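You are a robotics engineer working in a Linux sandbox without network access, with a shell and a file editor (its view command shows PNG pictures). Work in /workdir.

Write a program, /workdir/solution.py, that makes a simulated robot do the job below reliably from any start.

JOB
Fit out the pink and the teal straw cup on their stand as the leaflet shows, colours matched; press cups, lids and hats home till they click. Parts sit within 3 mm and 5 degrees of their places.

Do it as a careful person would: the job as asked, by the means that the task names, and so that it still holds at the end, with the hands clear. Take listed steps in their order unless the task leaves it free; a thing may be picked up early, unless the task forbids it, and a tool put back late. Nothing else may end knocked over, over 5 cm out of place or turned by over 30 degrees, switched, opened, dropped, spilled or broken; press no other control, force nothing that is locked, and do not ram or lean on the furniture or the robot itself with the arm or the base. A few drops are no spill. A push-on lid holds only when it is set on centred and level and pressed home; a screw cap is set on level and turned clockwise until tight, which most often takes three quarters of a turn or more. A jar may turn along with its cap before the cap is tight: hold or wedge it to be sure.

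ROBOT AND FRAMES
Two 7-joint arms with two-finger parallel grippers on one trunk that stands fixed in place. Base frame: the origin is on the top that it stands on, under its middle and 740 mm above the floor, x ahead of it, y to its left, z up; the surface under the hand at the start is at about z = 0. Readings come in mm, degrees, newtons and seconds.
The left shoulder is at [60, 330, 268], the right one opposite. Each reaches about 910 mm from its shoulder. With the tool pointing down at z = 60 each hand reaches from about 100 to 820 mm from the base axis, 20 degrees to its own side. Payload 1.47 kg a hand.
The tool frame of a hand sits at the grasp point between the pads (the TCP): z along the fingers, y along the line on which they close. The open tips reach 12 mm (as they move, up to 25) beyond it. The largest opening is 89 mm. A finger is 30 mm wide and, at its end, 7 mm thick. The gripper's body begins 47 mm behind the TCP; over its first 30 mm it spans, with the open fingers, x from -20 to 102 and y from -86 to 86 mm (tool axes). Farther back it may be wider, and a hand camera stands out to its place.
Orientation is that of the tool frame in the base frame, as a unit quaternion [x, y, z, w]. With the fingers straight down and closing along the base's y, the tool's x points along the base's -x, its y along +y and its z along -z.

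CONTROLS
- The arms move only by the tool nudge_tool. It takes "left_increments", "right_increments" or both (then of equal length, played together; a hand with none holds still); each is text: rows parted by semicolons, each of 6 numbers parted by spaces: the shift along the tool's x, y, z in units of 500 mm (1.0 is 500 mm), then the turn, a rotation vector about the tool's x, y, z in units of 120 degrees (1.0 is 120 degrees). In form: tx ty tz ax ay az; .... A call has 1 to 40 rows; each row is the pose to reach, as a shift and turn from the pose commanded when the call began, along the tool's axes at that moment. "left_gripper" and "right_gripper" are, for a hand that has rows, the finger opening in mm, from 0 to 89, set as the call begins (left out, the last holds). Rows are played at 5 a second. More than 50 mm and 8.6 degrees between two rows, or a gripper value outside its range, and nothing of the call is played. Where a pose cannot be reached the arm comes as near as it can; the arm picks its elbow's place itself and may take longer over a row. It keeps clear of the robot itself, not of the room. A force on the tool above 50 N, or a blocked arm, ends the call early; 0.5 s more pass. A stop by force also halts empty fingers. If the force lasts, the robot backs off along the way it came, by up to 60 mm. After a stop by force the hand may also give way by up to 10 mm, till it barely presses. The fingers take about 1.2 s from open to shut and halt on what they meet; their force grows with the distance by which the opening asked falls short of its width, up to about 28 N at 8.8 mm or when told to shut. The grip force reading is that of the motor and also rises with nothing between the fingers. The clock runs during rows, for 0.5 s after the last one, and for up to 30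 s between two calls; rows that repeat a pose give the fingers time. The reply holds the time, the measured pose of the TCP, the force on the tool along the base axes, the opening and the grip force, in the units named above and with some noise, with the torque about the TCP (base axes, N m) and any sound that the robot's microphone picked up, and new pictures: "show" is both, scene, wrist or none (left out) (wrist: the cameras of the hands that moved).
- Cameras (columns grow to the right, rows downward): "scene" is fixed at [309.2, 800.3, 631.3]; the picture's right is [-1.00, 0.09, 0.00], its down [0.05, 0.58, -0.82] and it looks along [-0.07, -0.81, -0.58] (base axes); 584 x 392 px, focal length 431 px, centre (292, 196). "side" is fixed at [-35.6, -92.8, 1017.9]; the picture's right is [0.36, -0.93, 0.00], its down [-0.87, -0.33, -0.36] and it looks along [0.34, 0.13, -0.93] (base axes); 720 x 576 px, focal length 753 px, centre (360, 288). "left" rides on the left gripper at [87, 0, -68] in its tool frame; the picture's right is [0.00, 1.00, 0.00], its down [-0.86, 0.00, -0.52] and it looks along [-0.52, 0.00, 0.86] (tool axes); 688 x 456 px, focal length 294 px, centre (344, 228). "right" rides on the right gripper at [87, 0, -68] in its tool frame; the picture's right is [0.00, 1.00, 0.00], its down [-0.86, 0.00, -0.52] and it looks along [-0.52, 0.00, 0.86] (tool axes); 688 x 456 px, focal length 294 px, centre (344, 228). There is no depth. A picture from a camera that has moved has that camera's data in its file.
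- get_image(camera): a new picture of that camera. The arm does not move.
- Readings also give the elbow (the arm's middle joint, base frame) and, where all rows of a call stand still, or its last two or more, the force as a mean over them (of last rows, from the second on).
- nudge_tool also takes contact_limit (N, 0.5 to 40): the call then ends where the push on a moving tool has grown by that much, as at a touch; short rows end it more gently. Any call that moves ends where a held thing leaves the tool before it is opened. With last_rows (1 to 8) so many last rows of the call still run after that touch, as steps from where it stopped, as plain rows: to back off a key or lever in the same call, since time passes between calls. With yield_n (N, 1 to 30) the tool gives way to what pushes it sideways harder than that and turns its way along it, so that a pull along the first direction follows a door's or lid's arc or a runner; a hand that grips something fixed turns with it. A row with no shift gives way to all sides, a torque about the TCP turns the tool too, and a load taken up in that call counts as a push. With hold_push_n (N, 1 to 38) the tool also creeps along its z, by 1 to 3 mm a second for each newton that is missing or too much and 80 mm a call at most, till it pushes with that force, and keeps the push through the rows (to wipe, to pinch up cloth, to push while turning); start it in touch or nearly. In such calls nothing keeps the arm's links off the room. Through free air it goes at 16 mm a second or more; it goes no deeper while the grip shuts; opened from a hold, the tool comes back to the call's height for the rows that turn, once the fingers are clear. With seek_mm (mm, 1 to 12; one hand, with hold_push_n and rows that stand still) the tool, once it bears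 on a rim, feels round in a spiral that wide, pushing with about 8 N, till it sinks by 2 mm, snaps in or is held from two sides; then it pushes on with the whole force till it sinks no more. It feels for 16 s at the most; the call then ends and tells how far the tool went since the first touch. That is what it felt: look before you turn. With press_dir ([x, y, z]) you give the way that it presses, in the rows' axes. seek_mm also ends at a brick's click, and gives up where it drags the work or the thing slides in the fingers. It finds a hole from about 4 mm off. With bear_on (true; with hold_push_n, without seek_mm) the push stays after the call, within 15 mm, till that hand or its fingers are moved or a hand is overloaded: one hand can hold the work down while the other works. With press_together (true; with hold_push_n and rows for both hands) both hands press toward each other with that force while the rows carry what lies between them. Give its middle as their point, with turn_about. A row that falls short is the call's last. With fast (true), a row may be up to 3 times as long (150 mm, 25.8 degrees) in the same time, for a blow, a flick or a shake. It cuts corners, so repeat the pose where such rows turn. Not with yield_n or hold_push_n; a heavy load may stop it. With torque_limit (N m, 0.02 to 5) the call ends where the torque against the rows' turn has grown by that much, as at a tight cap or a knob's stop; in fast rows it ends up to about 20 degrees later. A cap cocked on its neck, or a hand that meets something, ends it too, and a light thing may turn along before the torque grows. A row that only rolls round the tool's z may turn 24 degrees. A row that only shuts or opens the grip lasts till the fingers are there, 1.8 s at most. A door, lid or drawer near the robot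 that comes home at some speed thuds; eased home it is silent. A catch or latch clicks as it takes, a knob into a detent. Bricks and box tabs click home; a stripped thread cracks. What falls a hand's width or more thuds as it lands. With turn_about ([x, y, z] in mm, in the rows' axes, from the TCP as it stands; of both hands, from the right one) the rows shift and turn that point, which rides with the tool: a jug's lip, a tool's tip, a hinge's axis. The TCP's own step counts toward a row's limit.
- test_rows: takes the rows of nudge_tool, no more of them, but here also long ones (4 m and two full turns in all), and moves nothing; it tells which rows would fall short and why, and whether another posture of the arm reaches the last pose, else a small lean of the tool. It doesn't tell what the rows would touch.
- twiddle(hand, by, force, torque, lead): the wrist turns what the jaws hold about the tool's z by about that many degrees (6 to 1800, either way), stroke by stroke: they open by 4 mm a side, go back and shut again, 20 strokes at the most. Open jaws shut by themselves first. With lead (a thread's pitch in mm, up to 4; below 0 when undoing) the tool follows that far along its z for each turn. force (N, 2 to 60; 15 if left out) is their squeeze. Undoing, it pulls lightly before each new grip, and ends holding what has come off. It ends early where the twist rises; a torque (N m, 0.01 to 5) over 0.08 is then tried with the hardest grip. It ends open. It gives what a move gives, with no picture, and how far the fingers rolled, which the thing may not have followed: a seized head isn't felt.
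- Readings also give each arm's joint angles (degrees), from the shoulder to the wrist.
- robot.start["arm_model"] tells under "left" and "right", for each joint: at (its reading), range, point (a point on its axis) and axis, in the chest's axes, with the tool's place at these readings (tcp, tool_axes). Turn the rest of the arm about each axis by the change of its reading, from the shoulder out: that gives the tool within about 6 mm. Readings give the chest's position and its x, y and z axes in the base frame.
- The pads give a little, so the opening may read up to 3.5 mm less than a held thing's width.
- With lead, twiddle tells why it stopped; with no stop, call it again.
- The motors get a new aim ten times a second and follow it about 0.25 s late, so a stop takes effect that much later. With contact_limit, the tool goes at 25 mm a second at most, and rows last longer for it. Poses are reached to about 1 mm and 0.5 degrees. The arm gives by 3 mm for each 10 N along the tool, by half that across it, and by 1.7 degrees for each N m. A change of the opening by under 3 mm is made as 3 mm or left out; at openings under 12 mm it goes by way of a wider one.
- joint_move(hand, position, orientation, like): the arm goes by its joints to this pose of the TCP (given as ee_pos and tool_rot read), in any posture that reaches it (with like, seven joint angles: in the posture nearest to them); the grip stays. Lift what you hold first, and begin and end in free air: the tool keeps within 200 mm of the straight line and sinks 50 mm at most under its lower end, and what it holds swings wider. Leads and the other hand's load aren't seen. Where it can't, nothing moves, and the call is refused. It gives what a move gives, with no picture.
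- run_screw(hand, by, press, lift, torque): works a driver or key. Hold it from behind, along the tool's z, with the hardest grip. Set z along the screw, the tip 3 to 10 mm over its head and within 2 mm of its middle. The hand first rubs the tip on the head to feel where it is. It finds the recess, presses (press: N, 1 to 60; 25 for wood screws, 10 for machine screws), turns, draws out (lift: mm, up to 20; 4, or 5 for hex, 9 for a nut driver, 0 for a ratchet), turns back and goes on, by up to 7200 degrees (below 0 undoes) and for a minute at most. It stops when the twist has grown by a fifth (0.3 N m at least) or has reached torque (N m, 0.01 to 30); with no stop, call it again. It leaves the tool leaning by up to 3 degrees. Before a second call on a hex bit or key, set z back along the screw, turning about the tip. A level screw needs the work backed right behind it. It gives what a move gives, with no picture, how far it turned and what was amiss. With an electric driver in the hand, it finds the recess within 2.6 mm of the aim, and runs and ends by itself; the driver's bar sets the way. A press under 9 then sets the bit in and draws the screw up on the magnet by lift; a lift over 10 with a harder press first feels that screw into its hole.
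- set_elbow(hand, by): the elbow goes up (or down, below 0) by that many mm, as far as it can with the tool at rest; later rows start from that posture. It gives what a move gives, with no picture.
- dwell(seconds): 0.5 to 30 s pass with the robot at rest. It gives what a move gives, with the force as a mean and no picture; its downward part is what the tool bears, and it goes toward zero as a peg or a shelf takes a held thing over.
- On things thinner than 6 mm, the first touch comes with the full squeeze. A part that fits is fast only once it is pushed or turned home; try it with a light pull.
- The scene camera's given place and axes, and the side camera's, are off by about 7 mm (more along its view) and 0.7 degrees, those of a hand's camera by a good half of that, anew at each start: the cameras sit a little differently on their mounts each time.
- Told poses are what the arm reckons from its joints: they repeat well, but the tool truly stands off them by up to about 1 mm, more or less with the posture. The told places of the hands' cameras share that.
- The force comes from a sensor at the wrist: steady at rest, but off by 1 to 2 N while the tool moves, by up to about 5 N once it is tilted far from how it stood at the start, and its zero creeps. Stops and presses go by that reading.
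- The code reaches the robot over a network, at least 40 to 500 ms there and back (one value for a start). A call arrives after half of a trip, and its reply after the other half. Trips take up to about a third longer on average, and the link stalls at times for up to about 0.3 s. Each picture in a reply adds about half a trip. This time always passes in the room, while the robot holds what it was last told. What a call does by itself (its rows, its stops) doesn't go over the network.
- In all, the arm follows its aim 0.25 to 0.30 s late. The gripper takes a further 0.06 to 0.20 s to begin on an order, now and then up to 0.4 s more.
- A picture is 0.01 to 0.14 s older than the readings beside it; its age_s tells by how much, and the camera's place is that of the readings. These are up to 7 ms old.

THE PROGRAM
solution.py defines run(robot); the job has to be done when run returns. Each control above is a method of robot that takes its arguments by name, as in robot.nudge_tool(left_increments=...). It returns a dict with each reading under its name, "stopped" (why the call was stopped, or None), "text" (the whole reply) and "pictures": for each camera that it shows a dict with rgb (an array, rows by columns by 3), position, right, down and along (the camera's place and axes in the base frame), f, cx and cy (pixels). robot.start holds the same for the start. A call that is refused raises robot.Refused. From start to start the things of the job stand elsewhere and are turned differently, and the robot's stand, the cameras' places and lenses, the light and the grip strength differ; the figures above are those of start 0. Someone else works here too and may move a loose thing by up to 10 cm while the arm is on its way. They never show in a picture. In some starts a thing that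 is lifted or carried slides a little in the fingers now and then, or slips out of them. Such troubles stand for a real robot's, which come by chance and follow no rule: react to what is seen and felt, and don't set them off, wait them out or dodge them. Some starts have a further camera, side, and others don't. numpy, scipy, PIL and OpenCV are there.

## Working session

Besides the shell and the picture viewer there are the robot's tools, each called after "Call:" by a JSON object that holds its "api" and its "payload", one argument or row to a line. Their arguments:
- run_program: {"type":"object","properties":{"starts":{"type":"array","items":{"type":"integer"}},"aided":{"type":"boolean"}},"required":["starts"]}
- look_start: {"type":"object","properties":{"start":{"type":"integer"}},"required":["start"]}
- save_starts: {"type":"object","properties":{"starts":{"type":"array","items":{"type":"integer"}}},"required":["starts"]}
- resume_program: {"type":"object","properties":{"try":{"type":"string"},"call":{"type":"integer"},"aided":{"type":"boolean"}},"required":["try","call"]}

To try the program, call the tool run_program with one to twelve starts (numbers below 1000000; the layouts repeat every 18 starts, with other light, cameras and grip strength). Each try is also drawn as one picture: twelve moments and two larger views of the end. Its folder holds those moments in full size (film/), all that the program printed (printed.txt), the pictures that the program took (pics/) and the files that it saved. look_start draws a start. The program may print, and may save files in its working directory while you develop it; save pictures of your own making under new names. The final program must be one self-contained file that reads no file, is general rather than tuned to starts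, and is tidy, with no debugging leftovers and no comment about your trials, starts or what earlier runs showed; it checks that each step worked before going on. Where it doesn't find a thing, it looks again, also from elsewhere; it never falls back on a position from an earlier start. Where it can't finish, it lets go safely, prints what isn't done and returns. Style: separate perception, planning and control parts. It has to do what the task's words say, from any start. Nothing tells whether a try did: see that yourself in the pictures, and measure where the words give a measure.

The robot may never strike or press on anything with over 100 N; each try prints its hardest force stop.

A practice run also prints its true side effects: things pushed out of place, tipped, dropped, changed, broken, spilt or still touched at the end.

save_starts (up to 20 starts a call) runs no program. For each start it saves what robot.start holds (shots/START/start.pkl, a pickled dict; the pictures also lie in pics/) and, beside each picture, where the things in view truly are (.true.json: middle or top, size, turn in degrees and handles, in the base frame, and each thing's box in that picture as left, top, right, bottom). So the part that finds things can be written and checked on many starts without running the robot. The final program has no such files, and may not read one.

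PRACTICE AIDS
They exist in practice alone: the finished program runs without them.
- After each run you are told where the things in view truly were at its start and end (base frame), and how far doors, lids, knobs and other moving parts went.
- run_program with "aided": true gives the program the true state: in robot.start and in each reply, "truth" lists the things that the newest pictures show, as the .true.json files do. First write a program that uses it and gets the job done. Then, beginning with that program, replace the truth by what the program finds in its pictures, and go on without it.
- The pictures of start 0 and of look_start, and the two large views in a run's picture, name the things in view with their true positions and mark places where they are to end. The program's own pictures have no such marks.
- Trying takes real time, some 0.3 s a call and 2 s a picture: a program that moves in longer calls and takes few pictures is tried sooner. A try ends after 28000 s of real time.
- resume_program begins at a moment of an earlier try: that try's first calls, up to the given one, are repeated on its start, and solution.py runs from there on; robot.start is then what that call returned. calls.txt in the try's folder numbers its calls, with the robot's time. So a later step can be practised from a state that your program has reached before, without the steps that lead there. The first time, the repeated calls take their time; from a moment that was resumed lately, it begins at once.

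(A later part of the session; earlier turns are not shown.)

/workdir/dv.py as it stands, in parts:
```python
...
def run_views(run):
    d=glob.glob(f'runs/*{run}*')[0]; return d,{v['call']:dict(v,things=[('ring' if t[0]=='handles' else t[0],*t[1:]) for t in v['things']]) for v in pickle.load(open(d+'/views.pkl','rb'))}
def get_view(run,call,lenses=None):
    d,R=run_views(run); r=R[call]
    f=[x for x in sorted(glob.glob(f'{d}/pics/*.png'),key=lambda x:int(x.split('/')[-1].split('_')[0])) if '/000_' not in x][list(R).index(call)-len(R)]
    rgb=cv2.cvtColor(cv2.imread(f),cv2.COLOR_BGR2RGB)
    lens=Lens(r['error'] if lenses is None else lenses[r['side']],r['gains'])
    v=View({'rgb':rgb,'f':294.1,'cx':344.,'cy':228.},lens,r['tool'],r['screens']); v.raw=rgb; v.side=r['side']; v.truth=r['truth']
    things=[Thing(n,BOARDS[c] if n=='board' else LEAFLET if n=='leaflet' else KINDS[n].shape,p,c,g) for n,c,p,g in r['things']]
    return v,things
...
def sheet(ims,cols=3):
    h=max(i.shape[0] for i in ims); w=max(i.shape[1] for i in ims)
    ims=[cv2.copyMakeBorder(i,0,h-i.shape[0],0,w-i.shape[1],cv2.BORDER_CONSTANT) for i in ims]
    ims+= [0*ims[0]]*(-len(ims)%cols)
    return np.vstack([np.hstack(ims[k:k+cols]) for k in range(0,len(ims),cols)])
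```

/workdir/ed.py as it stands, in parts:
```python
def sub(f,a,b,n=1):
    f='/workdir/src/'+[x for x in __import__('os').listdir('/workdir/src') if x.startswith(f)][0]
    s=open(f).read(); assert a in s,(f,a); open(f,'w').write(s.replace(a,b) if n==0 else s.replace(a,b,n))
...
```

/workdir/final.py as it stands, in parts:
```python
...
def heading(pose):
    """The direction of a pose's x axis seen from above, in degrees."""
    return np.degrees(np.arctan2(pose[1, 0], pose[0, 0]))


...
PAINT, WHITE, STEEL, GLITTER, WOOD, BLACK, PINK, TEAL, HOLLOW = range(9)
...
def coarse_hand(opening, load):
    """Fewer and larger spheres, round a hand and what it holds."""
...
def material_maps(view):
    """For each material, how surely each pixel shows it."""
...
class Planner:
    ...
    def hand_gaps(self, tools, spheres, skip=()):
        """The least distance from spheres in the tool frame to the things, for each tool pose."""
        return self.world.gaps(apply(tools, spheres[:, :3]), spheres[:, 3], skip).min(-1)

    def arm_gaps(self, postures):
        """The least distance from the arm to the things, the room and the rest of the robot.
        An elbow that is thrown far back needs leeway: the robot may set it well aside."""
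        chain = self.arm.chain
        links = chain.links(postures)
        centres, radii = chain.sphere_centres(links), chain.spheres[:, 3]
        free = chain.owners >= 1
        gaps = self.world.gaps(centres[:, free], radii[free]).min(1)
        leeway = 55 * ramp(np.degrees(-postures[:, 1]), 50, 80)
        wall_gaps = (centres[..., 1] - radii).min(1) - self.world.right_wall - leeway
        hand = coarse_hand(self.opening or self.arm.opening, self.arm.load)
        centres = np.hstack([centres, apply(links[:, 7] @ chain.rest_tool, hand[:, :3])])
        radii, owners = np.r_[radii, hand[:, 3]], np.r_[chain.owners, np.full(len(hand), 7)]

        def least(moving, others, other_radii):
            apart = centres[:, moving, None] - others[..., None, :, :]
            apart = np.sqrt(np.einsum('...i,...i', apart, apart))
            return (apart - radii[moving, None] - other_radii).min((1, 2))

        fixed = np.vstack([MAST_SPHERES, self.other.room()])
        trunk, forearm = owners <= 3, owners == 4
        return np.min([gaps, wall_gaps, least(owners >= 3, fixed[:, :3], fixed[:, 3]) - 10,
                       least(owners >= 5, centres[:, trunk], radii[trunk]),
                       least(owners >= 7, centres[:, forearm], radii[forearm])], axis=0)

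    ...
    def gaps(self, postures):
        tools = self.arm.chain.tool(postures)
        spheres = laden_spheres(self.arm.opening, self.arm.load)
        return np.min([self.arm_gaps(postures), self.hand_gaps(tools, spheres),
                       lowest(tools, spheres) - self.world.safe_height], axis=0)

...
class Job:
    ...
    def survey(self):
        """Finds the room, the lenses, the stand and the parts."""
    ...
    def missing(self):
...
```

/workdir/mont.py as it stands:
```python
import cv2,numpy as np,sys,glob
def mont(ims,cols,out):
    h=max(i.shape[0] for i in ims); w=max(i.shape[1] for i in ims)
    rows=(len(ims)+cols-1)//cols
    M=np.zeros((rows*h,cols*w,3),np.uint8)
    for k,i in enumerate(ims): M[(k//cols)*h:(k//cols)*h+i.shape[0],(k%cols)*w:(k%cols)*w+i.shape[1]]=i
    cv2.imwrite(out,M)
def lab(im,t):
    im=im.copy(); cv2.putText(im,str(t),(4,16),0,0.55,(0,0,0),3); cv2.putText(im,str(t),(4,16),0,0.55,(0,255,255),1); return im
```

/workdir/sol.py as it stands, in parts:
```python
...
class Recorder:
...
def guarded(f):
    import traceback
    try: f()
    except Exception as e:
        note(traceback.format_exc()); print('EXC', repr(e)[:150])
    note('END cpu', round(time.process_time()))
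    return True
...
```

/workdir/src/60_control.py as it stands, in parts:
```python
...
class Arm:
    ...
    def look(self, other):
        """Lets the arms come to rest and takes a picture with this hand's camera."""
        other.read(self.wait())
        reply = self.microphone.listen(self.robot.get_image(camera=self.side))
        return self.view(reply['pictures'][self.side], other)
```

View /workdir/v/a.png

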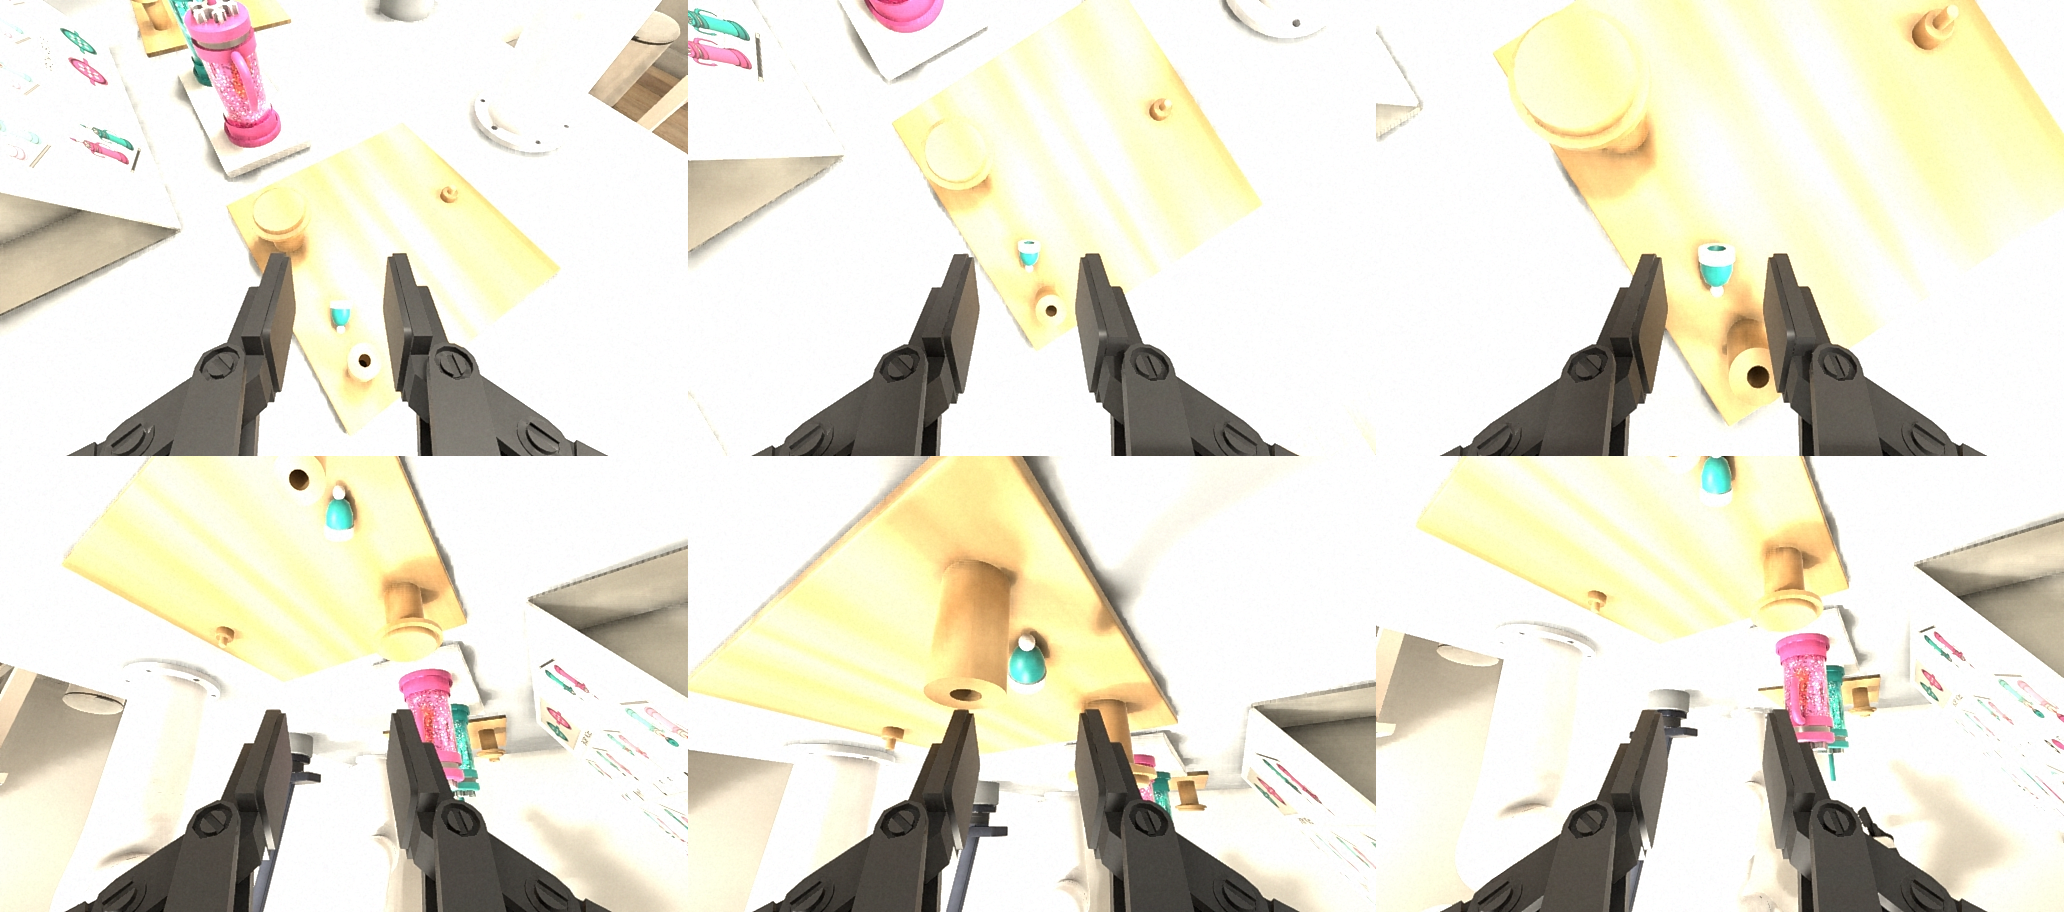

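```bash
cd /workdir && python - <<'EOF'
from ed import *
sub('50','def arm_gaps(self, postures):','def arm_gaps(self, postures, load=None):')
sub('50','coarse_hand(self.opening or self.arm.opening, self.arm.load)','coarse_hand(self.opening or self.arm.opening, load)')
sub('50','''        return np.min([self.arm_gaps(postures), self.hand_gaps(tools, spheres),''','''        return np.min([self.arm_gaps(postures, self.arm.load), self.hand_gaps(tools, spheres),''')
EOF
cat > xs.py <<'EOF'

def run(robot):
    job = Job(Recorder(robot))
    def work():
        job.survey(); job.left.look()
        for t in job.world.things:
            if t.name in ('board', 'leaflet', 'stand'): print(t.name, t.colour, t.pose[:3, 3].round(1), round(heading(t.pose), 1))
        print(job.missing())
    guarded(work)
EOF
./build.sh xs.py; cat src/45_search.py
```

```text
# =====================================================================================
# Perception: finding things
# =====================================================================================

# Shares of a thing's edges that have to be found.
CLICKED_SUPPORT, LEAST_SUPPORT, FIRM_SUPPORT, GOOD_SUPPORT = 0.15, 0.28, 0.3, 0.42


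def material_maps(view):
    """For each material, how surely each pixel shows it."""
    rgb = view.rgb
    light, pale = rgb.mean(2), rgb.min(2)
    tint = rgb @ TINT / (light + 15)
    neutral = ramp((rgb.max(2) - pale) / (light + 15), 0.32, 0.18)
    ground = cv2.morphologyEx(pale, cv2.MORPH_OPEN, np.ones((19, 19), np.uint8))
    return {PINK: ramp(tint, 0.12, 0.28), TEAL: ramp(tint, -0.1, -0.24),
            WHITE: neutral * ramp((pale - ground) / (ground + 20), 0.12, 0.3),
            WOOD: ramp((rgb[..., 0] - rgb[..., 2]) / (light + 15), 0.25, 0.42)
            * ramp(np.abs(tint), 0.2, 0.1),
            STEEL: neutral * ramp(light / np.median(light), 0.75, 0.55)}


def covered(view, solids, grow=2):
    """The pixels that these solids, each given with its pose, cover."""
    mask = np.zeros(view.size[::-1], np.uint8)
    for solid, pose in solids:
        pixels, depth = view.project(apply(pose, solid.skin))
        for band in range(len(pixels) - 1):
            corners = pixels[band:band + 2][depth[band:band + 2] > 20]
            if len(corners) > 2:
                cv2.fillConvexPoly(mask, cv2.convexHull(np.round(corners).astype(np.int32)), 1)
    return cv2.dilate(mask, np.ones((2 * grow + 1,) * 2, np.uint8)) > 0


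def robot_mask(view):
    mask = np.zeros(view.size[::-1], np.uint8)
    pixels, depth = view.project(view.screens[:, :3])
    radii = (view.screens[:, 3] + 2.5) * view.focal / depth
    for pixel, radius in zip(pixels[depth > 20], radii[depth > 20]):
        cv2.circle(mask, np.round(pixel).astype(int), int(radius * 1.15), 1, -1)
    return mask > 0


class Hull:
    """For cells of the room over the table, how well the views agree on a material there.
    What the known things cover in a picture counts neither for nor against."""

    CELL = np.array([2.5, 2.5, 4.0])

    def __init__(self, views, known, low=(90, -640), high=(640, 680)):
        self.views, self.known = views, known
        self.low = np.array([*low, 2.0])
        self.counts = np.ceil((np.array([*high, 176.0]) - self.low) / self.CELL).astype(int)
        self.maps = [{material: image.astype(np.float16)
                      for material, image in material_maps(view).items()} for view in views]
        self.volumes = {}

    def volume(self, materials):
        """The agreement from 0 to 255, indexed by z, y and x."""
        if materials not in self.volumes:
            images = [self.evidence(view, maps, materials)
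                      for view, maps in zip(self.views, self.maps)]
            self.volumes[materials] = np.zeros(self.counts[::-1], np.uint8)
            for level, sheet in enumerate(self.volumes[materials]):
                sums = sum(self.laid_out(*pair, level) for pair in zip(self.views, images))
                share, witnesses = sums[..., 0] / (sums[..., 1] + 1e-3), sums[..., 1]
                sheet[:] = 255 * share ** 2 * ramp(witnesses, -0.6, min(len(images), 2.5))
        return self.volumes[materials]

    def evidence(self, view, maps, materials):
        """Two layers: where a view shows one of the materials, and where it could show one."""
        solids = [(solid, thing.pose) for thing in self.known for solid in thing.shape.solids
                  if not (thing.name == 'board' or thing.name == 'stand'
                          and solid.materials[0] == WHITE and materials != (WHITE,))]
        clear = ~(robot_mask(view) | covered(view, solids))
        shown = np.max([maps[each] for each in materials], 0)
        return np.dstack([shown * clear, clear]).astype(np.float32)

    def laid_out(self, view, image, level):
        camera = view.camera
        plane = np.array([X * self.CELL[0], Y * self.CELL[1],
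                          self.low + Z * level * self.CELL[2] - camera[:3, 3]]).T
        lens = np.array([[view.focal, 0, view.centre[0]], [0, view.focal, view.centre[1]], Z])
        mapping = lens @ camera[:3, :3].T @ plane
        sheet = cv2.warpPerspective(image, mapping, self.counts[:2],
                                    flags=cv2.INTER_LINEAR | cv2.WARP_INVERSE_MAP)
        depth = mapping[2, 0] * np.arange(self.counts[0]) + mapping[2, 2]
        return sheet * (depth + mapping[2, 1] * np.arange(self.counts[1])[:, None] > 40)[..., None]

    def match(self, template, pose, stride):
        """The best places for a template with this pose over the origin: (score, pose) each."""
        steps = np.array([1, self.counts[0], self.counts[0] * self.counts[1]])
        cells = [np.round((apply(pose, points) - Z * self.low[2]) / self.CELL).astype(int)
                 for _, _, points in template]
        for part in cells:
            part[:, 2] = np.clip(part[:, 2], 0, self.counts[2] - 1)
        volume = self.volume(template[0][0])
        places = []
        for x, y, z in cells[0][:3]:
            rows, columns = np.nonzero(volume[z] > 25)
            places.append(((columns - x) // stride + (rows - y) // stride * steps[1]) * stride)
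        places = np.unique(np.concatenate(places))
        scores = sum(weight / 255 * self.volume(materials).take(places[:, None] + part @ steps,
                                                                mode='clip').mean(1)
                     for (materials, weight, _), part in zip(template, cells))
        found = []
        rows, columns = np.divmod(places, steps[1])
        spots = (np.c_[columns, rows, 0 * rows] * self.CELL + self.low) * [1, 1, 0]
        while len(found) < 3 and len(places) and scores.max() > 0.08:
            best = scores.argmax()
            found.append((scores[best], moved(pose, spots[best])))
            scores[np.linalg.norm(spots - spots[best], axis=1) < 15] = 0
        return found


@lru_cache(maxsize=None)
def template_of(kind, tilt, colour):
    """Sets of points in and beside a thing at rest: (materials, weight, points) for each."""
    shape, lean = kind.shape, turn(X, tilt)
    random = np.random.default_rng(0)
    near = shape.edges.point[random.integers(len(shape.edges.point), size=15000)]
    points = np.vstack([random.uniform(shape.low - 8, shape.high + 8, (15000, 3)),
                        near + random.normal(0, 3, near.shape)])
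    points = points[np.sort(np.unique(np.floor(points / 1.5), axis=0, return_index=True)[1])]
    points = random.permutation(points)
    distances = shape.distance(points)
    inside, beside = points[distances < -0.3], points[(distances > 3) & (distances < 7)]
    shadow = cKDTree(apply(lean, points[distances < 0])[:, :2])
    standing = apply(lean, beside)
    beside = beside[(shadow.query(standing[:, :2])[0] > 3.5)
                    & (standing[:, 2] > np.median(apply(lean, inside)[:, 2]) - 3)][:60]
    made = shape.edges.materials[cKDTree(shape.edges.point).query(inside)[1], 0]
    if kind.name == 'stand':
        from_seat = np.hypot(np.abs(points[:, 0]) - SEAT_OFFSETS[TEAL], points[:, 1])
        within = points[(distances > 3) & (from_seat < 26) & (np.abs(points[:, 2] - 21) < 4)]
        return ([((each,), 0.5, inside[made == each][:40]) for each in (PINK, TEAL)]
                + [((PINK, TEAL), -1.0, within[:40])])
    if kind.name == 'board':
        rim = inside[(np.abs(inside[:, :2]).max(1) > 108) & (inside[:, 2] < BOARD_TOP)]
        outside = random.uniform(-140, 140, (600, 3)) * [1, 1, 0] + Z * BOARD_TOP
        return [((WOOD,), 1.0, rim[:70]),
                ((WOOD,), -1.0, outside[np.abs(outside).max(1) > 128][:70])]
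    if kind.name == 'charm':
        return [((WHITE,), 1.0, inside[:60]), ((WHITE,), -0.7, beside)]
    if kind.name == 'cup' and tilt == 0:
        mouth = points[(np.hypot(*points.T[:2]) < 22) & (np.abs(points[:, 2] - 112) < 4)]
        around = points[(np.abs(np.hypot(*points.T[:2]) - 30) < 2) & (points[:, 2] > 108)]
        return [((colour,), 0.4, mouth[:30] * [0.5, 0.5, 1] - Z * random.uniform(25, 70, (30, 1))),
                ((STEEL, WHITE), 1.0, mouth[:50]), ((STEEL, WHITE), -0.7, around[:50])]
    if kind.name == 'cup':
        return [((colour,), 1.0, inside[inside[:, 2] < 95][:80] * [0.85, 0.85, 1]),
                ((colour,), -0.7, beside), ((colour,), -0.3, inside[inside[:, 2] > 100][:20])]
    if kind.name == 'hat':
        return [((colour,), 0.6, inside[(made == PAINT) & (inside[:, 2] > 8)][:40]),
                ((colour, WHITE, STEEL), 0.5, inside[:50]),
                ((WHITE,), 0.6, inside[made == WHITE][:40]), ((colour, WHITE), -1.0, beside)]
    return [((colour,), 1.0, inside[made == PAINT][:70]), ((colour,), -1.0, beside)]


def rest_poses(kind, tilt, height):
    """The poses over the origin at which a thing rests with this tilt."""
    lean = turn(X, tilt)
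    points = apply(lean, kind.shape.edges.point)
    middle = (points.min(0) + points.max(0)) / 2
    period = 360 if tilt % 180 else kind.period
    step = np.clip(np.degrees(5.0 / np.abs(points - middle)[:, :2].max()), 3, 20)
    count = max(1, int(np.ceil(period / step)))
    return (turn(Z, np.arange(count) * period / count)
            @ shift(-middle[0], -middle[1], height - points[:, 2].min()) @ lean)


def views_of(point, views, count):
    """The nearest views that show a point."""
    showing = [view for view in views if view.inside(view.project(point[None])[0], 10)[0]]
    return sorted(showing, key=lambda view: np.linalg.norm(view.camera[:3, 3] - point))[:count]


def likely_poses(kind, colour, hull, tilt, height, count):
    """The poses at one kind of rest that agree best with the hull, unlike one another."""
    template = template_of(kind, tilt, colour)
    stride = 2 if kind.name in ('board', 'cup') else 1
    matches = sorted((match for pose in rest_poses(kind, tilt, height)
                      for match in hull.match(template, pose, stride)), key=lambda match: -match[0])
    chosen, middle = [], [kind.shape.middle]
    for score, pose in matches:
        alike = sum(np.linalg.norm(apply(other, middle) - apply(pose, middle)) < 15
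                    and degrees_between(other[:3, 2], pose[:3, 2]) < 30 for other in chosen)
        if alike < (3 if kind.name == 'charm' else 1) and score > 0.5 * matches[0][0]:
            chosen.append(pose)
        if len(chosen) == count:
            break
    return chosen


def turned_over(thing, height):
    """The motion that turns a thing end for end about the point at this height on its axis."""
    pivot = level_y(thing.pose) @ shift(z=height)
    return pivot @ turn(X, 180) @ inverse(pivot)


def reversals(thing):
    """Motions after which a part looks much as before, yet differs in its edges: end for end
    if it lies on its side, and upside down if it is a lid."""
    edges, lying = thing.shape.edges, abs(thing.pose[2, 2]) < 0.2
    heights = edges.point[np.isin(edges.materials, (PAINT, GLITTER)).any(1), 2]
    if thing.name == 'boot' or not len(heights) or not (lying or thing.name == 'lid'):
        return []
    centres = [(heights.min() + heights.max()) / 2] + [LID_RIM] * (thing.name == 'lid')
    return [turned_over(thing, centre) for centre in centres]


def candidates(kind, colour, hull, known, rests):
    """Things of a kind whose edges the pictures bear out: a list of (merit, thing)."""
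    offers = []
    for tilt, height in rests:
        usual = (tilt, height) in kind.rests
        count = 9 if kind.name == 'charm' and tilt == 0 else 3 if usual else 2
        for pose in likely_poses(kind, colour, hull, tilt, height, count):
            thing = Thing(kind.name, kind.shape, pose, colour)
            views = views_of(thing.middle, hull.views, 5)
            if not views:
                continue
            lean = 1 if (kind.name, tilt) == ('straw', 0) else 5
            found = fit_widely(belief(thing, 4, 2, lean, 10, pivot=kind.shape.middle),
                               reversals(thing), views, known)
            if found.support > (LEAST_SUPPORT if usual else FIRM_SUPPORT) and found.count > 25:
                merit = found.merit / len(views) ** 0.3
                offers.append((merit * (0.85 if tilt == 180 else 1.0), thing))
    return offers


def recognise(wanted, hull, known, rests_of=lambda kind: kind.rests):
    """Finds things, given as (name, colour), that might be taken for one another."""
    offers = [(merit, (name, colour), thing) for name, colour in set(wanted) for merit, thing
              in candidates(KINDS[name], colour, hull, known, rests_of(KINDS[name]))]
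    found, wanted = [], list(wanted)
    for _, want, thing in sorted(offers, key=lambda offer: -offer[0]):
        if want in wanted and not any(overlap(thing, other) for other in found + known):
            found.append(thing)
            wanted.remove(want)
    return found


def overlap(first, second):
    """Whether two things run too far into each other for both to be where they seem."""
    if first.name == 'cup' and second.name not in ('board', 'stand'):
        first, second = second, first
    points = apply(inverse(second.pose) @ first.pose, first.shape.surface(4.0))
    depths = (FILLED_CUP if second.name == 'cup' else second.shape).distance(points)
    if second.name in ('board', 'stand') and first.name != second.name:
        return np.mean(depths < -3) > 0.15
    return (np.mean(depths < -3) > 0.15 or np.mean(depths < 1.5) > 0.3
            or np.linalg.norm(first.middle - second.middle) < 14)


def find_leaflet(views):
    """The leaflet is the leaning sheet whose outline has the pale side within."""
    pale = [np.where(robot_mask(view), np.nan, np.log(view.rgb.min(2) + 10)) for view in views]

    def brighter_within(poses, points, inward):
        steps = []
        for view, image in zip(views, pale):
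            outside, inside = (view.sample(image, apply(poses, points + side * inward))
                               for side in (-4.0, 3.0))
            paper = inside > np.nanmedian(image) - 0.1
            steps.append(np.clip(inside - outside, -0.1, 0.2 * paper))
        return (np.nansum(steps, 0) / (np.isfinite(steps).sum(0) + 0.5)).sum(1)

    foot = np.linspace((0, -205, 0), (0, 205, 0), 24)
    sides = [np.linspace((10, y, 0), (290, y, 0), 16) for y in (-210, 210)]
    leans = turn(Z, np.arange(-24, 25)) @ turn(Y, -LEAFLET_LEAN)
    poses = np.array([shift(x, y) @ lean for lean in leans
                      for x in range(390, 620, 3) for y in range(-300, 301, 100)])
    poses = poses[np.argsort(-brighter_within(poses, foot, X))[:60]]
    poses = np.vstack([poses @ shift(y=aside) for aside in range(-90, 91, 4)])
    scores = (brighter_within(poses, foot, X) + brighter_within(poses, sides[0], Y)
              + brighter_within(poses, sides[1], -Y))
    leaflet = Thing('leaflet', LEAFLET, poses[scores.argmax()])
    return leaflet if scores.max() > 2.5 else None


def find_right_wall(views):
    """The y of the line along which the table meets the wall, or None if it does not show."""
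    ys, steps = np.arange(-760.0, -460.0, 2), []
    points = np.stack(np.broadcast_arrays(np.arange(120.0, 480.0, 4)[:, None], ys, 0.0), -1)
    for view in views:
        image = np.where(robot_mask(view), np.nan, np.log(view.rgb.mean(2) + 10))
        light = view.sample(image, points)
        steps.append(light[:, 4:] - light[:, :-4])
    steps = np.ma.masked_invalid(np.vstack(steps))
    strengths = np.abs(np.ma.median(steps, 0).filled(0)) * (steps.count(0) > 60)
    return ys[strengths.argmax() + 2] if strengths.max() > 0.15 else None


def calibrate_on_fingers(view):
    """Finds where a hand's camera sits from how it sees that hand's open fingers."""
    own = copy(view)
    own.screens = view.screens[:0]
    tips = Thing('fingers', OPEN_FINGER_TIPS, view.tool)
    contour = contour_of(tips, own, [tips])
    offsets = np.array(list(product(np.arange(-12, 12.1, 1.2), np.arange(-12, 12.1, 1.2),
                                    range(-15, 22, 3))))
    points = apply(view.tool, contour.points) - (offsets @ view.camera[:3, :3].T)[:, None]
    pixels = view.project(points)[0].astype(np.float32)
    light = np.minimum(cv2.GaussianBlur(view.rgb.max(2), (0, 0), 1.5), 100)
    outside, inside = (cv2.remap(light, pixels + side * contour.across.astype(np.float32), None,
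                                 cv2.INTER_LINEAR, borderMode=cv2.BORDER_REPLICATE)
                       for side in (-3, 3))
    view.lens.error = view.lens.error @ shift(*offsets[(outside - inside).mean(1).argmax()])
    held_fast = replace(belief(tips, 0.05, 0.1, 0.05, 0.05), views=[own])
    fit([held_fast], [], (), (5, 4, 3, 2, 2), [view.lens])
    return held_fast


def calibrate(things, views, finger_beliefs):
    """Fits the things and the lenses together. Stand and boards lie flat on the table."""
    beliefs = [belief(thing, 3, 1.5, 1 if thing.name == 'straw' else 4, 5) for thing in things]
    for each, thing in zip(beliefs, things):
        each.views = views_of(thing.middle, views, 8)
        if thing.name in ('stand', 'board'):
            each.pose = shift(*thing.pose[:2, 3]) @ turn(Z, heading(thing.pose))
            each.firmness = belief(thing, 5, 0.4, 0.05, 3).firmness
    fit(beliefs + finger_beliefs, views, (), (7, 5, 3.5, 2.5, 1.5, 1.5),
        list(dict.fromkeys(view.lens for view in views)))


def seat_board(board, things):
    """Gives a board the model of its side, turned so that straw and charm are on their holders."""
    def misfit(option):
        holders = apply(option.pose, [solid.centre for solid in option.shape.solids[2:]])
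        misses = [min([60.0] + [np.linalg.norm((thing.middle - holder)[:2])
                                for thing in things if thing.name == name])
                  for name, holder in zip(('straw', 'charm'), holders)]
        return sum(misses) + abs(heading(option.pose)) / 20

    options = [Thing('board', shape, board.pose @ quarter, colour)
               for colour, shape in BOARDS.items() for quarter in turn(Z, np.arange(4) * 90)]
    return min(options, key=misfit)


def seat_straw(straw, boards):
    """A straw is hard to place from above; one that stands by a holder stands in it."""
    for board in boards:
        holder = board.pose @ shift(*board.shape.solids[2].centre[:2], BOARD_TOP)
        if np.linalg.norm(straw.middle - apply(holder, [STRAW.middle])[0]) < 20:
            straw.pose = holder


SEARCH_ROUNDS = [('board',), ('cup', 'ring', 'boot', 'lid'), ('straw', 'hat', 'charm')]


def find_parts(wanted, views, known):
    """Looks for the wanted (name, colour) pairs, the large things first."""
    found = []
    for names in SEARCH_ROUNDS:
        in_round = [want for want in wanted if want[0] in names]
        if in_round:
            found += recognise(in_round, Hull(views, known + found), known + found)
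    return found


def find_strays(wanted, views, known):
    """Looks for parts that have fallen: in any lean onto the table or the stand, or onto a lid."""
    def any_lean(_):
        return product(range(0, 181, 15), (LOOSE, STAND_TOP))

    def on_a_lid(kind):
        return [(tilt, LID_TOP) for tilt, _ in kind.rests]

    wanted = [want for want in wanted if KINDS[want[0]].mate]
    return (recognise(wanted, Hull(views, known), known, any_lean)
            or recognise(wanted, Hull(views, []), known, on_a_lid))


def find_stand(views, known):
    """Each view is tried alone, since the lenses are not yet known well enough to pair them."""
    kind = KINDS['stand']
    offers = [offer for view in views
              for offer in candidates(kind, None, Hull([view], known), known, kind.rests)]
    return max(offers, key=lambda offer: offer[0])[1] if offers else None
```

Call:
{"api": "run_program", "payload": {
  "starts": [419,421],
  "aided": true
}}

```text
start 419: the program ran to its end; ended at 175 s after 81 calls; force stops 0; side effects: none; picture: runs/042_start419/film.png
truly, at the start (base frame, mm): white cup stand middle [378.0, 102.0, 13.0], turned -92.0 degrees; pink cup boot middle [228.0, -106.0, 21.0], turned 24.0 degrees; pink handle ring middle [410.0, -162.0, 40.0], turned -96.0 degrees; pink straw middle [401.0, -302.0, 91.0], turned -96.0 degrees; snowflake charm middle [231.0, -195.0, 21.0], turned -96.0 degrees; teal cup boot middle [217.0, 453.0, 21.0], turned 32.0 degrees; teal handle ring middle [415.0, 332.0, 40.0], turned -89.0 degrees; teal straw middle [418.0, 472.0, 91.0], turned -89.0 degrees; snowflake charm middle [239.0, 380.0, 21.0], turned -89.0 degrees; pink glitter cup middle [308.0, -251.0, 35.0], turned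 -179.0 degrees; pink cup lid middle [336.0, -162.0, 17.0], turned 176.0 degrees; pink straw hat middle [207.0, -237.0, 16.0], turned -11.0 degrees; teal glitter cup middle [305.0, 397.0, 35.0], turned 179.0 degrees; teal cup lid middle [244.0, 269.0, 17.0], turned -83.0 degrees; teal straw hat middle [412.0, 430.0, 15.0], turned 4.0 degrees; teal parts board middle [329.0, 381.0, 32.0], turned -89.0 degrees
truly, at the end (base frame, mm): white cup stand middle [378.0, 102.0, 13.0], turned -92.0 degrees; pink cup boot middle [228.0, -106.0, 21.0], turned 24.0 degrees; pink handle ring middle [410.0, -162.0, 40.0], turned -96.0 degrees; pink straw middle [401.0, -302.0, 91.0], turned -96.0 degrees; snowflake charm middle [231.0, -195.0, 21.0], turned -96.0 degrees; teal cup boot middle [217.0, 453.0, 21.0], turned 32.0 degrees; teal handle ring middle [415.0, 332.0, 40.0], turned -89.0 degrees; teal straw middle [418.0, 472.0, 91.0], turned -89.0 degrees; snowflake charm middle [239.0, 380.0, 21.0], turned -89.0 degrees; pink glitter cup middle [308.0, -251.0, 35.0], turned -179.0 degrees; pink cup lid middle [336.0, -162.0, 17.0], turned 176.0 degrees; pink straw hat middle [207.0, -237.0, 16.0], turned -11.0 degrees; teal glitter cup middle [305.0, 397.0, 35.0], turned 179.0 degrees; teal cup lid middle [244.0, 269.0, 17.0], turned -83.0 degrees; teal straw hat middle [412.0, 430.0, 15.0], turned 4.0 degrees; leaflet middle [602.0, 48.0, 133.0], turned -90.0 degrees
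leaflet None [507.  50.   0.] 0.0
stand None [378.4 101.    0. ] -92.0
board 6 [ 320.2 -205.1    0. ] -5.6
[('board', None)]

start 421: the program ran to its end; ended at 65 s after 26 calls; force stops 0; side effects: none; picture: runs/042_start421/film.png
truly, at the start (base frame, mm): white cup stand middle [231.0, 37.0, 13.0], turned -161.0 degrees; pink cup boot middle [183.0, -136.0, 21.0], turned 11.0 degrees; pink handle ring middle [376.0, -170.0, 40.0], turned -89.0 degrees; pink straw middle [383.0, -310.0, 91.0], turned -89.0 degrees; snowflake charm middle [202.0, -222.0, 21.0], turned -89.0 degrees; teal cup boot middle [193.0, 255.0, 21.0], turned -90.0 degrees; teal handle ring middle [363.0, 280.0, 40.0], turned -90.0 degrees; teal straw middle [368.0, 420.0, 91.0], turned -90.0 degrees; snowflake charm middle [188.0, 330.0, 21.0], turned -90.0 degrees; pink glitter cup middle [297.0, -296.0, 66.0], turned -89.0 degrees; pink cup lid middle [286.0, -191.0, 17.0], turned -89.0 degrees; pink straw hat middle [242.0, -274.0, 16.0], turned 91.0 degrees; teal glitter cup middle [279.0, 378.0, 35.0], turned -54.0 degrees; teal cup lid middle [273.0, 300.0, 17.0], turned -90.0 degrees; teal straw hat middle [144.0, 406.0, 7.0], turned 138.0 degrees; leaflet middle [553.0, -3.0, 133.0], turned -88.0 degrees
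truly, at the end (base frame, mm): white cup stand middle [231.0, 37.0, 13.0], turned -161.0 degrees; pink cup boot middle [183.0, -136.0, 21.0], turned 11.0 degrees; pink handle ring middle [376.0, -170.0, 40.0], turned -89.0 degrees; pink straw middle [383.0, -310.0, 91.0], turned -89.0 degrees; snowflake charm middle [202.0, -222.0, 21.0], turned -89.0 degrees; teal cup boot middle [193.0, 255.0, 21.0], turned -90.0 degrees; teal handle ring middle [363.0, 280.0, 40.0], turned -90.0 degrees; teal straw middle [368.0, 420.0, 91.0], turned -90.0 degrees; snowflake charm middle [188.0, 330.0, 21.0], turned -90.0 degrees; pink glitter cup middle [297.0, -296.0, 66.0], turned -89.0 degrees; pink cup lid middle [286.0, -191.0, 17.0], turned -89.0 degrees; pink straw hat middle [242.0, -274.0, 16.0], turned 91.0 degrees; teal glitter cup middle [279.0, 378.0, 35.0], turned -54.0 degrees; teal cup lid middle [273.0, 300.0, 17.0], turned -90.0 degrees; teal straw hat middle [144.0, 406.0, 7.0], turned 138.0 degrees; leaflet middle [553.0, -3.0, 133.0], turned -88.0 degrees
leaflet None [456.2  -6.    0. ] 2.0
stand None [231.1  37.4  -0.3] -160.6
board 6 [ 291.7 -220.5    0.4] 0.7
board 7 [277.8 330.8   0. ] 0.1
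[]
```

```bash
cd /workdir && cat tsurvey.py; sed -n '1,95p' src/40_perception.py; grep -n -B1 -A14 "^def board_shape\|^BOARD" src/20_parts.py | head -50
```

```text
"""replay a run's survey offline"""
from dv import *
from fake import Fake
import sys,resource,json
run=sys.argv[1]; lay=int(run.split('start')[-1])%18
d,R=run_views(run)
job=Job(Fake(lay,M))
for s in ('left','right'):
    j=json.load(open(f'{d}/pics/000_{s}.json'))
    job.robot.start['pictures'][s]['rgb']=cv2.cvtColor(cv2.imread(f'{d}/pics/000_{s}.png'),cv2.COLOR_BGR2RGB)
files=[x for x in sorted(glob.glob(f'{d}/pics/*.png'),key=lambda x:int(x.split('/')[-1].split('_')[0])) if '/000_' not in x]
files=files[len(files)-len(R):]
it=iter(zip(R.values(),files))
def tour(near=None):
    out=[]
    for r,f in islice(it,8):
        j=json.load(open(f[:-4]+'.json'))
        out.append(View({'rgb':cv2.cvtColor(cv2.imread(f),cv2.COLOR_BGR2RGB),'f':294.1,'cx':344.,'cy':228.},job.workers[r['side']].arm.lens,r['tool'],r['screens']))
    return out
job.tour=tour
t=time.time(); job.survey(); print(time.time()-t, resource.getrusage(0).ru_maxrss/1024,'MB')
for t in job.world.things: print(M._fmt(t),end=' ')

# =====================================================================================
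# Perception: pictures, and the fitting of models to their edges
# =====================================================================================

TINT = np.array([0.58, -1.0, 0.42], np.float32)   # Above 0 on pink, below on teal, 0 on wood.
TINT_SIGNS = {PINK: 1.0, TEAL: -1.0}
LENS_SPREADS = np.r_[3.0, 3.0, 6.0, np.full(3, np.radians(0.35))]
VIEW_SPREADS = np.r_[np.full(3, 0.4), np.full(3, np.radians(0.08))]


@dataclass(eq=False)
class Lens:
    """What is known of a hand camera: its true pose in its told frame, and its colour cast."""
    error: np.ndarray = field(default_factory=lambda: np.eye(4))
    gains: np.ndarray = None


def grey_gains(rgb):
    """Gains that make the picture's pale surfaces neutral."""
    pixels = rgb[::4, ::4].reshape(-1, 3).astype(np.float32)
    pixels = pixels[(pixels.min(1) > 70) & (pixels.max(1) < 245)]
    shares = pixels / pixels.mean(1, keepdims=True)
    cast = np.ones(3, np.float32)
    for tolerance in (0.2, 0.12, 0.08):
        pale = np.abs(shares - cast).max(1) < tolerance
        cast = np.median(shares[pale], axis=0) if pale.any() else cast
    return 1 / cast


def screened(points, eye, spheres):
    """Which points lie behind, or nearly behind, one of the spheres."""
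    offsets = spheres[:, :3] - points[:, None]
    along = np.einsum('nki,ni->nk', offsets, unit(eye - points))
    nearest = np.clip(along, 0, np.linalg.norm(eye - points, axis=1)[:, None])
    aside = np.einsum('nki,nki->nk', offsets, offsets) - nearest * (2 * along - nearest)
    return (aside < (spheres[:, 3] + 2.0) ** 2).any(1)


class View:
    """A picture from a hand camera, with the pose of that hand. screens are the spheres of
    the robot that may be in the way."""

    def __init__(self, picture, lens, tool, screens):
        self.told = tool @ CAMERA_MOUNT
        self.focal, self.centre = picture['f'], np.array([picture['cx'], picture['cy']]) - 0.5
        self.lens, self.tool, self.screens = lens, tool, screens
        if lens.gains is None:
            lens.gains = grey_gains(picture['rgb'])
        self.rgb = cv2.GaussianBlur(picture['rgb'] * lens.gains, (0, 0), 0.55)
        self.size = np.array(self.rgb.shape[1::-1])

    @property
    def camera(self):
        return self.told @ self.lens.error

    def project(self, points):
        """Pixels and depths."""
        camera = self.camera
        local = (points - camera[:3, 3]) @ camera[:3, :3]
        depth = np.maximum(local[..., 2], 1e-3)
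        return self.centre + self.focal * local[..., :2] / depth[..., None], depth

    def sample(self, image, points):
        """The values of an image, laid over this picture, at a grid of points; NaN outside."""
        return cv2.remap(image, self.project(points)[0].astype(np.float32), None,
                         cv2.INTER_LINEAR, borderValue=np.nan)

    def inside(self, pixels, margin=0.0):
        return ((pixels >= margin) & (pixels <= self.size - 1 - margin)).all(-1)

    def hidden(self, points, things):
        """Which points the robot or the things hide."""
        eye = self.camera[:3, 3]
        to_eye, lengths = unit(eye - points), np.linalg.norm(eye - points, axis=1)
        hidden = screened(points, eye, self.screens)
        for thing in things:
            back = inverse(thing.pose)
            starts, ways = apply(back, points), to_eye @ back[:3, :3].T
            ways[np.abs(ways) < 1e-9] = 1e-9
            walls = (np.array([thing.shape.low, thing.shape.high])[:, None] - starts) / ways
            enter = np.maximum(walls.min(0).max(1), 0.8)
            leave = np.minimum(walls.max(0).min(1), lengths)
            rays = np.flatnonzero((enter < leave) & ~hidden)
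            travel = enter[rays]
            while len(rays):
                gap = thing.shape.distance(starts[rays] + ways[rays] * travel[:, None])
                hidden[rays[gap < -0.25]] = True
                travel = travel + np.maximum(gap, 0) + 1.2
                going = (gap >= -0.25) & (travel < leave[rays])
                rays, travel = rays[going], travel[going]
        return hidden


@dataclass
48-                for colour, x in SEAT_OFFSETS.items()))
49:BOARD_TOP, LID_TOP = 8.0, 145.7
50-LID_RIM = 12.6   # The middle of a lid's flange.
51-
52-
53-def parts_board(side):
54-    """A board with a post for the ring, a holder for the straw and a peg for the charm."""
55-    post = made_of(WOOD, (0, 8), (16, 8), (16, 54), (28, 54), (28, 58), (22.3, 58), (22.3, 63),
56-                   (0, 63))
57-    return Shape(block((-124.6, 124.6), (-124.6, 124.6), (0, BOARD_TOP), WOOD),
58-                 Lathe(post, (85, 50 * side, 0)), tube(4.6, 12, 8, 50, WOOD, (90, -90 * side, 0)),
59-                 cylinder(7, 8, 17, WOOD, (-90, 0, 0)))
60-
61-
62:BOARDS = {PINK: parts_board(1), TEAL: parts_board(-1)}
63-
64-LEAFLET_LEAN = 62.0
65-LEAFLET = Shape(block((0, 300), (-210, 210), (-1, 0), WHITE), spacing=6.0)
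66-
67-
68-@dataclass(eq=False)
69-class Pinch:
70-    """A stretch of a part, along the z axis of a frame on it, that the pads can close on from
71-    these azimuths. It touches each pad along two lines if it has a spread. A makeshift one
72-    only serves to move the part as it lies."""
73-    width: float
74-    bottom: float
75-    top: float
76-    azimuths: tuple = tuple(range(0, 360, 15))
```

```bash
cd /workdir && python - <<'EOF'
from dv import *
d,R=run_views('042_start419'); ims=[]
for c in list(R)[:8]:
    v,th=get_view('042_start419',c); print(c,v.side,v.lens.gains,(v.raw.min(2)>250).mean().round(2))
    if v.side=='left' and len(ims)<6:
        m=material_maps(v)[WOOD]; ims+= [cv2.cvtColor(v.raw,cv2.COLOR_RGB2BGR), cv2.cvtColor((m*255).astype(np.uint8),cv2.COLOR_GRAY2BGR)]
cv2.imwrite('v/a.png',cv2.resize(sheet(ims,2),None,fx=.75,fy=.75,interpolation=cv2.INTER_AREA))
EOF
```

```text
3 left [0.94166416 0.98823535 1.0785319 ] 0.53
6 right [0.9636364 0.9794007 1.0618557] 0.0
9 right [0.9636364 0.9794007 1.0618557] 0.0
12 right [0.9636364 0.9794007 1.0618557] 0.0
15 right [0.9636364 0.9794007 1.0618557] 0.0
18 left [0.94166416 0.98823535 1.0785319 ] 0.54
21 left [0.94166416 0.98823535 1.0785319 ] 0.62
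24 left [0.94166416 0.98823535 1.0785319 ] 0.34
```

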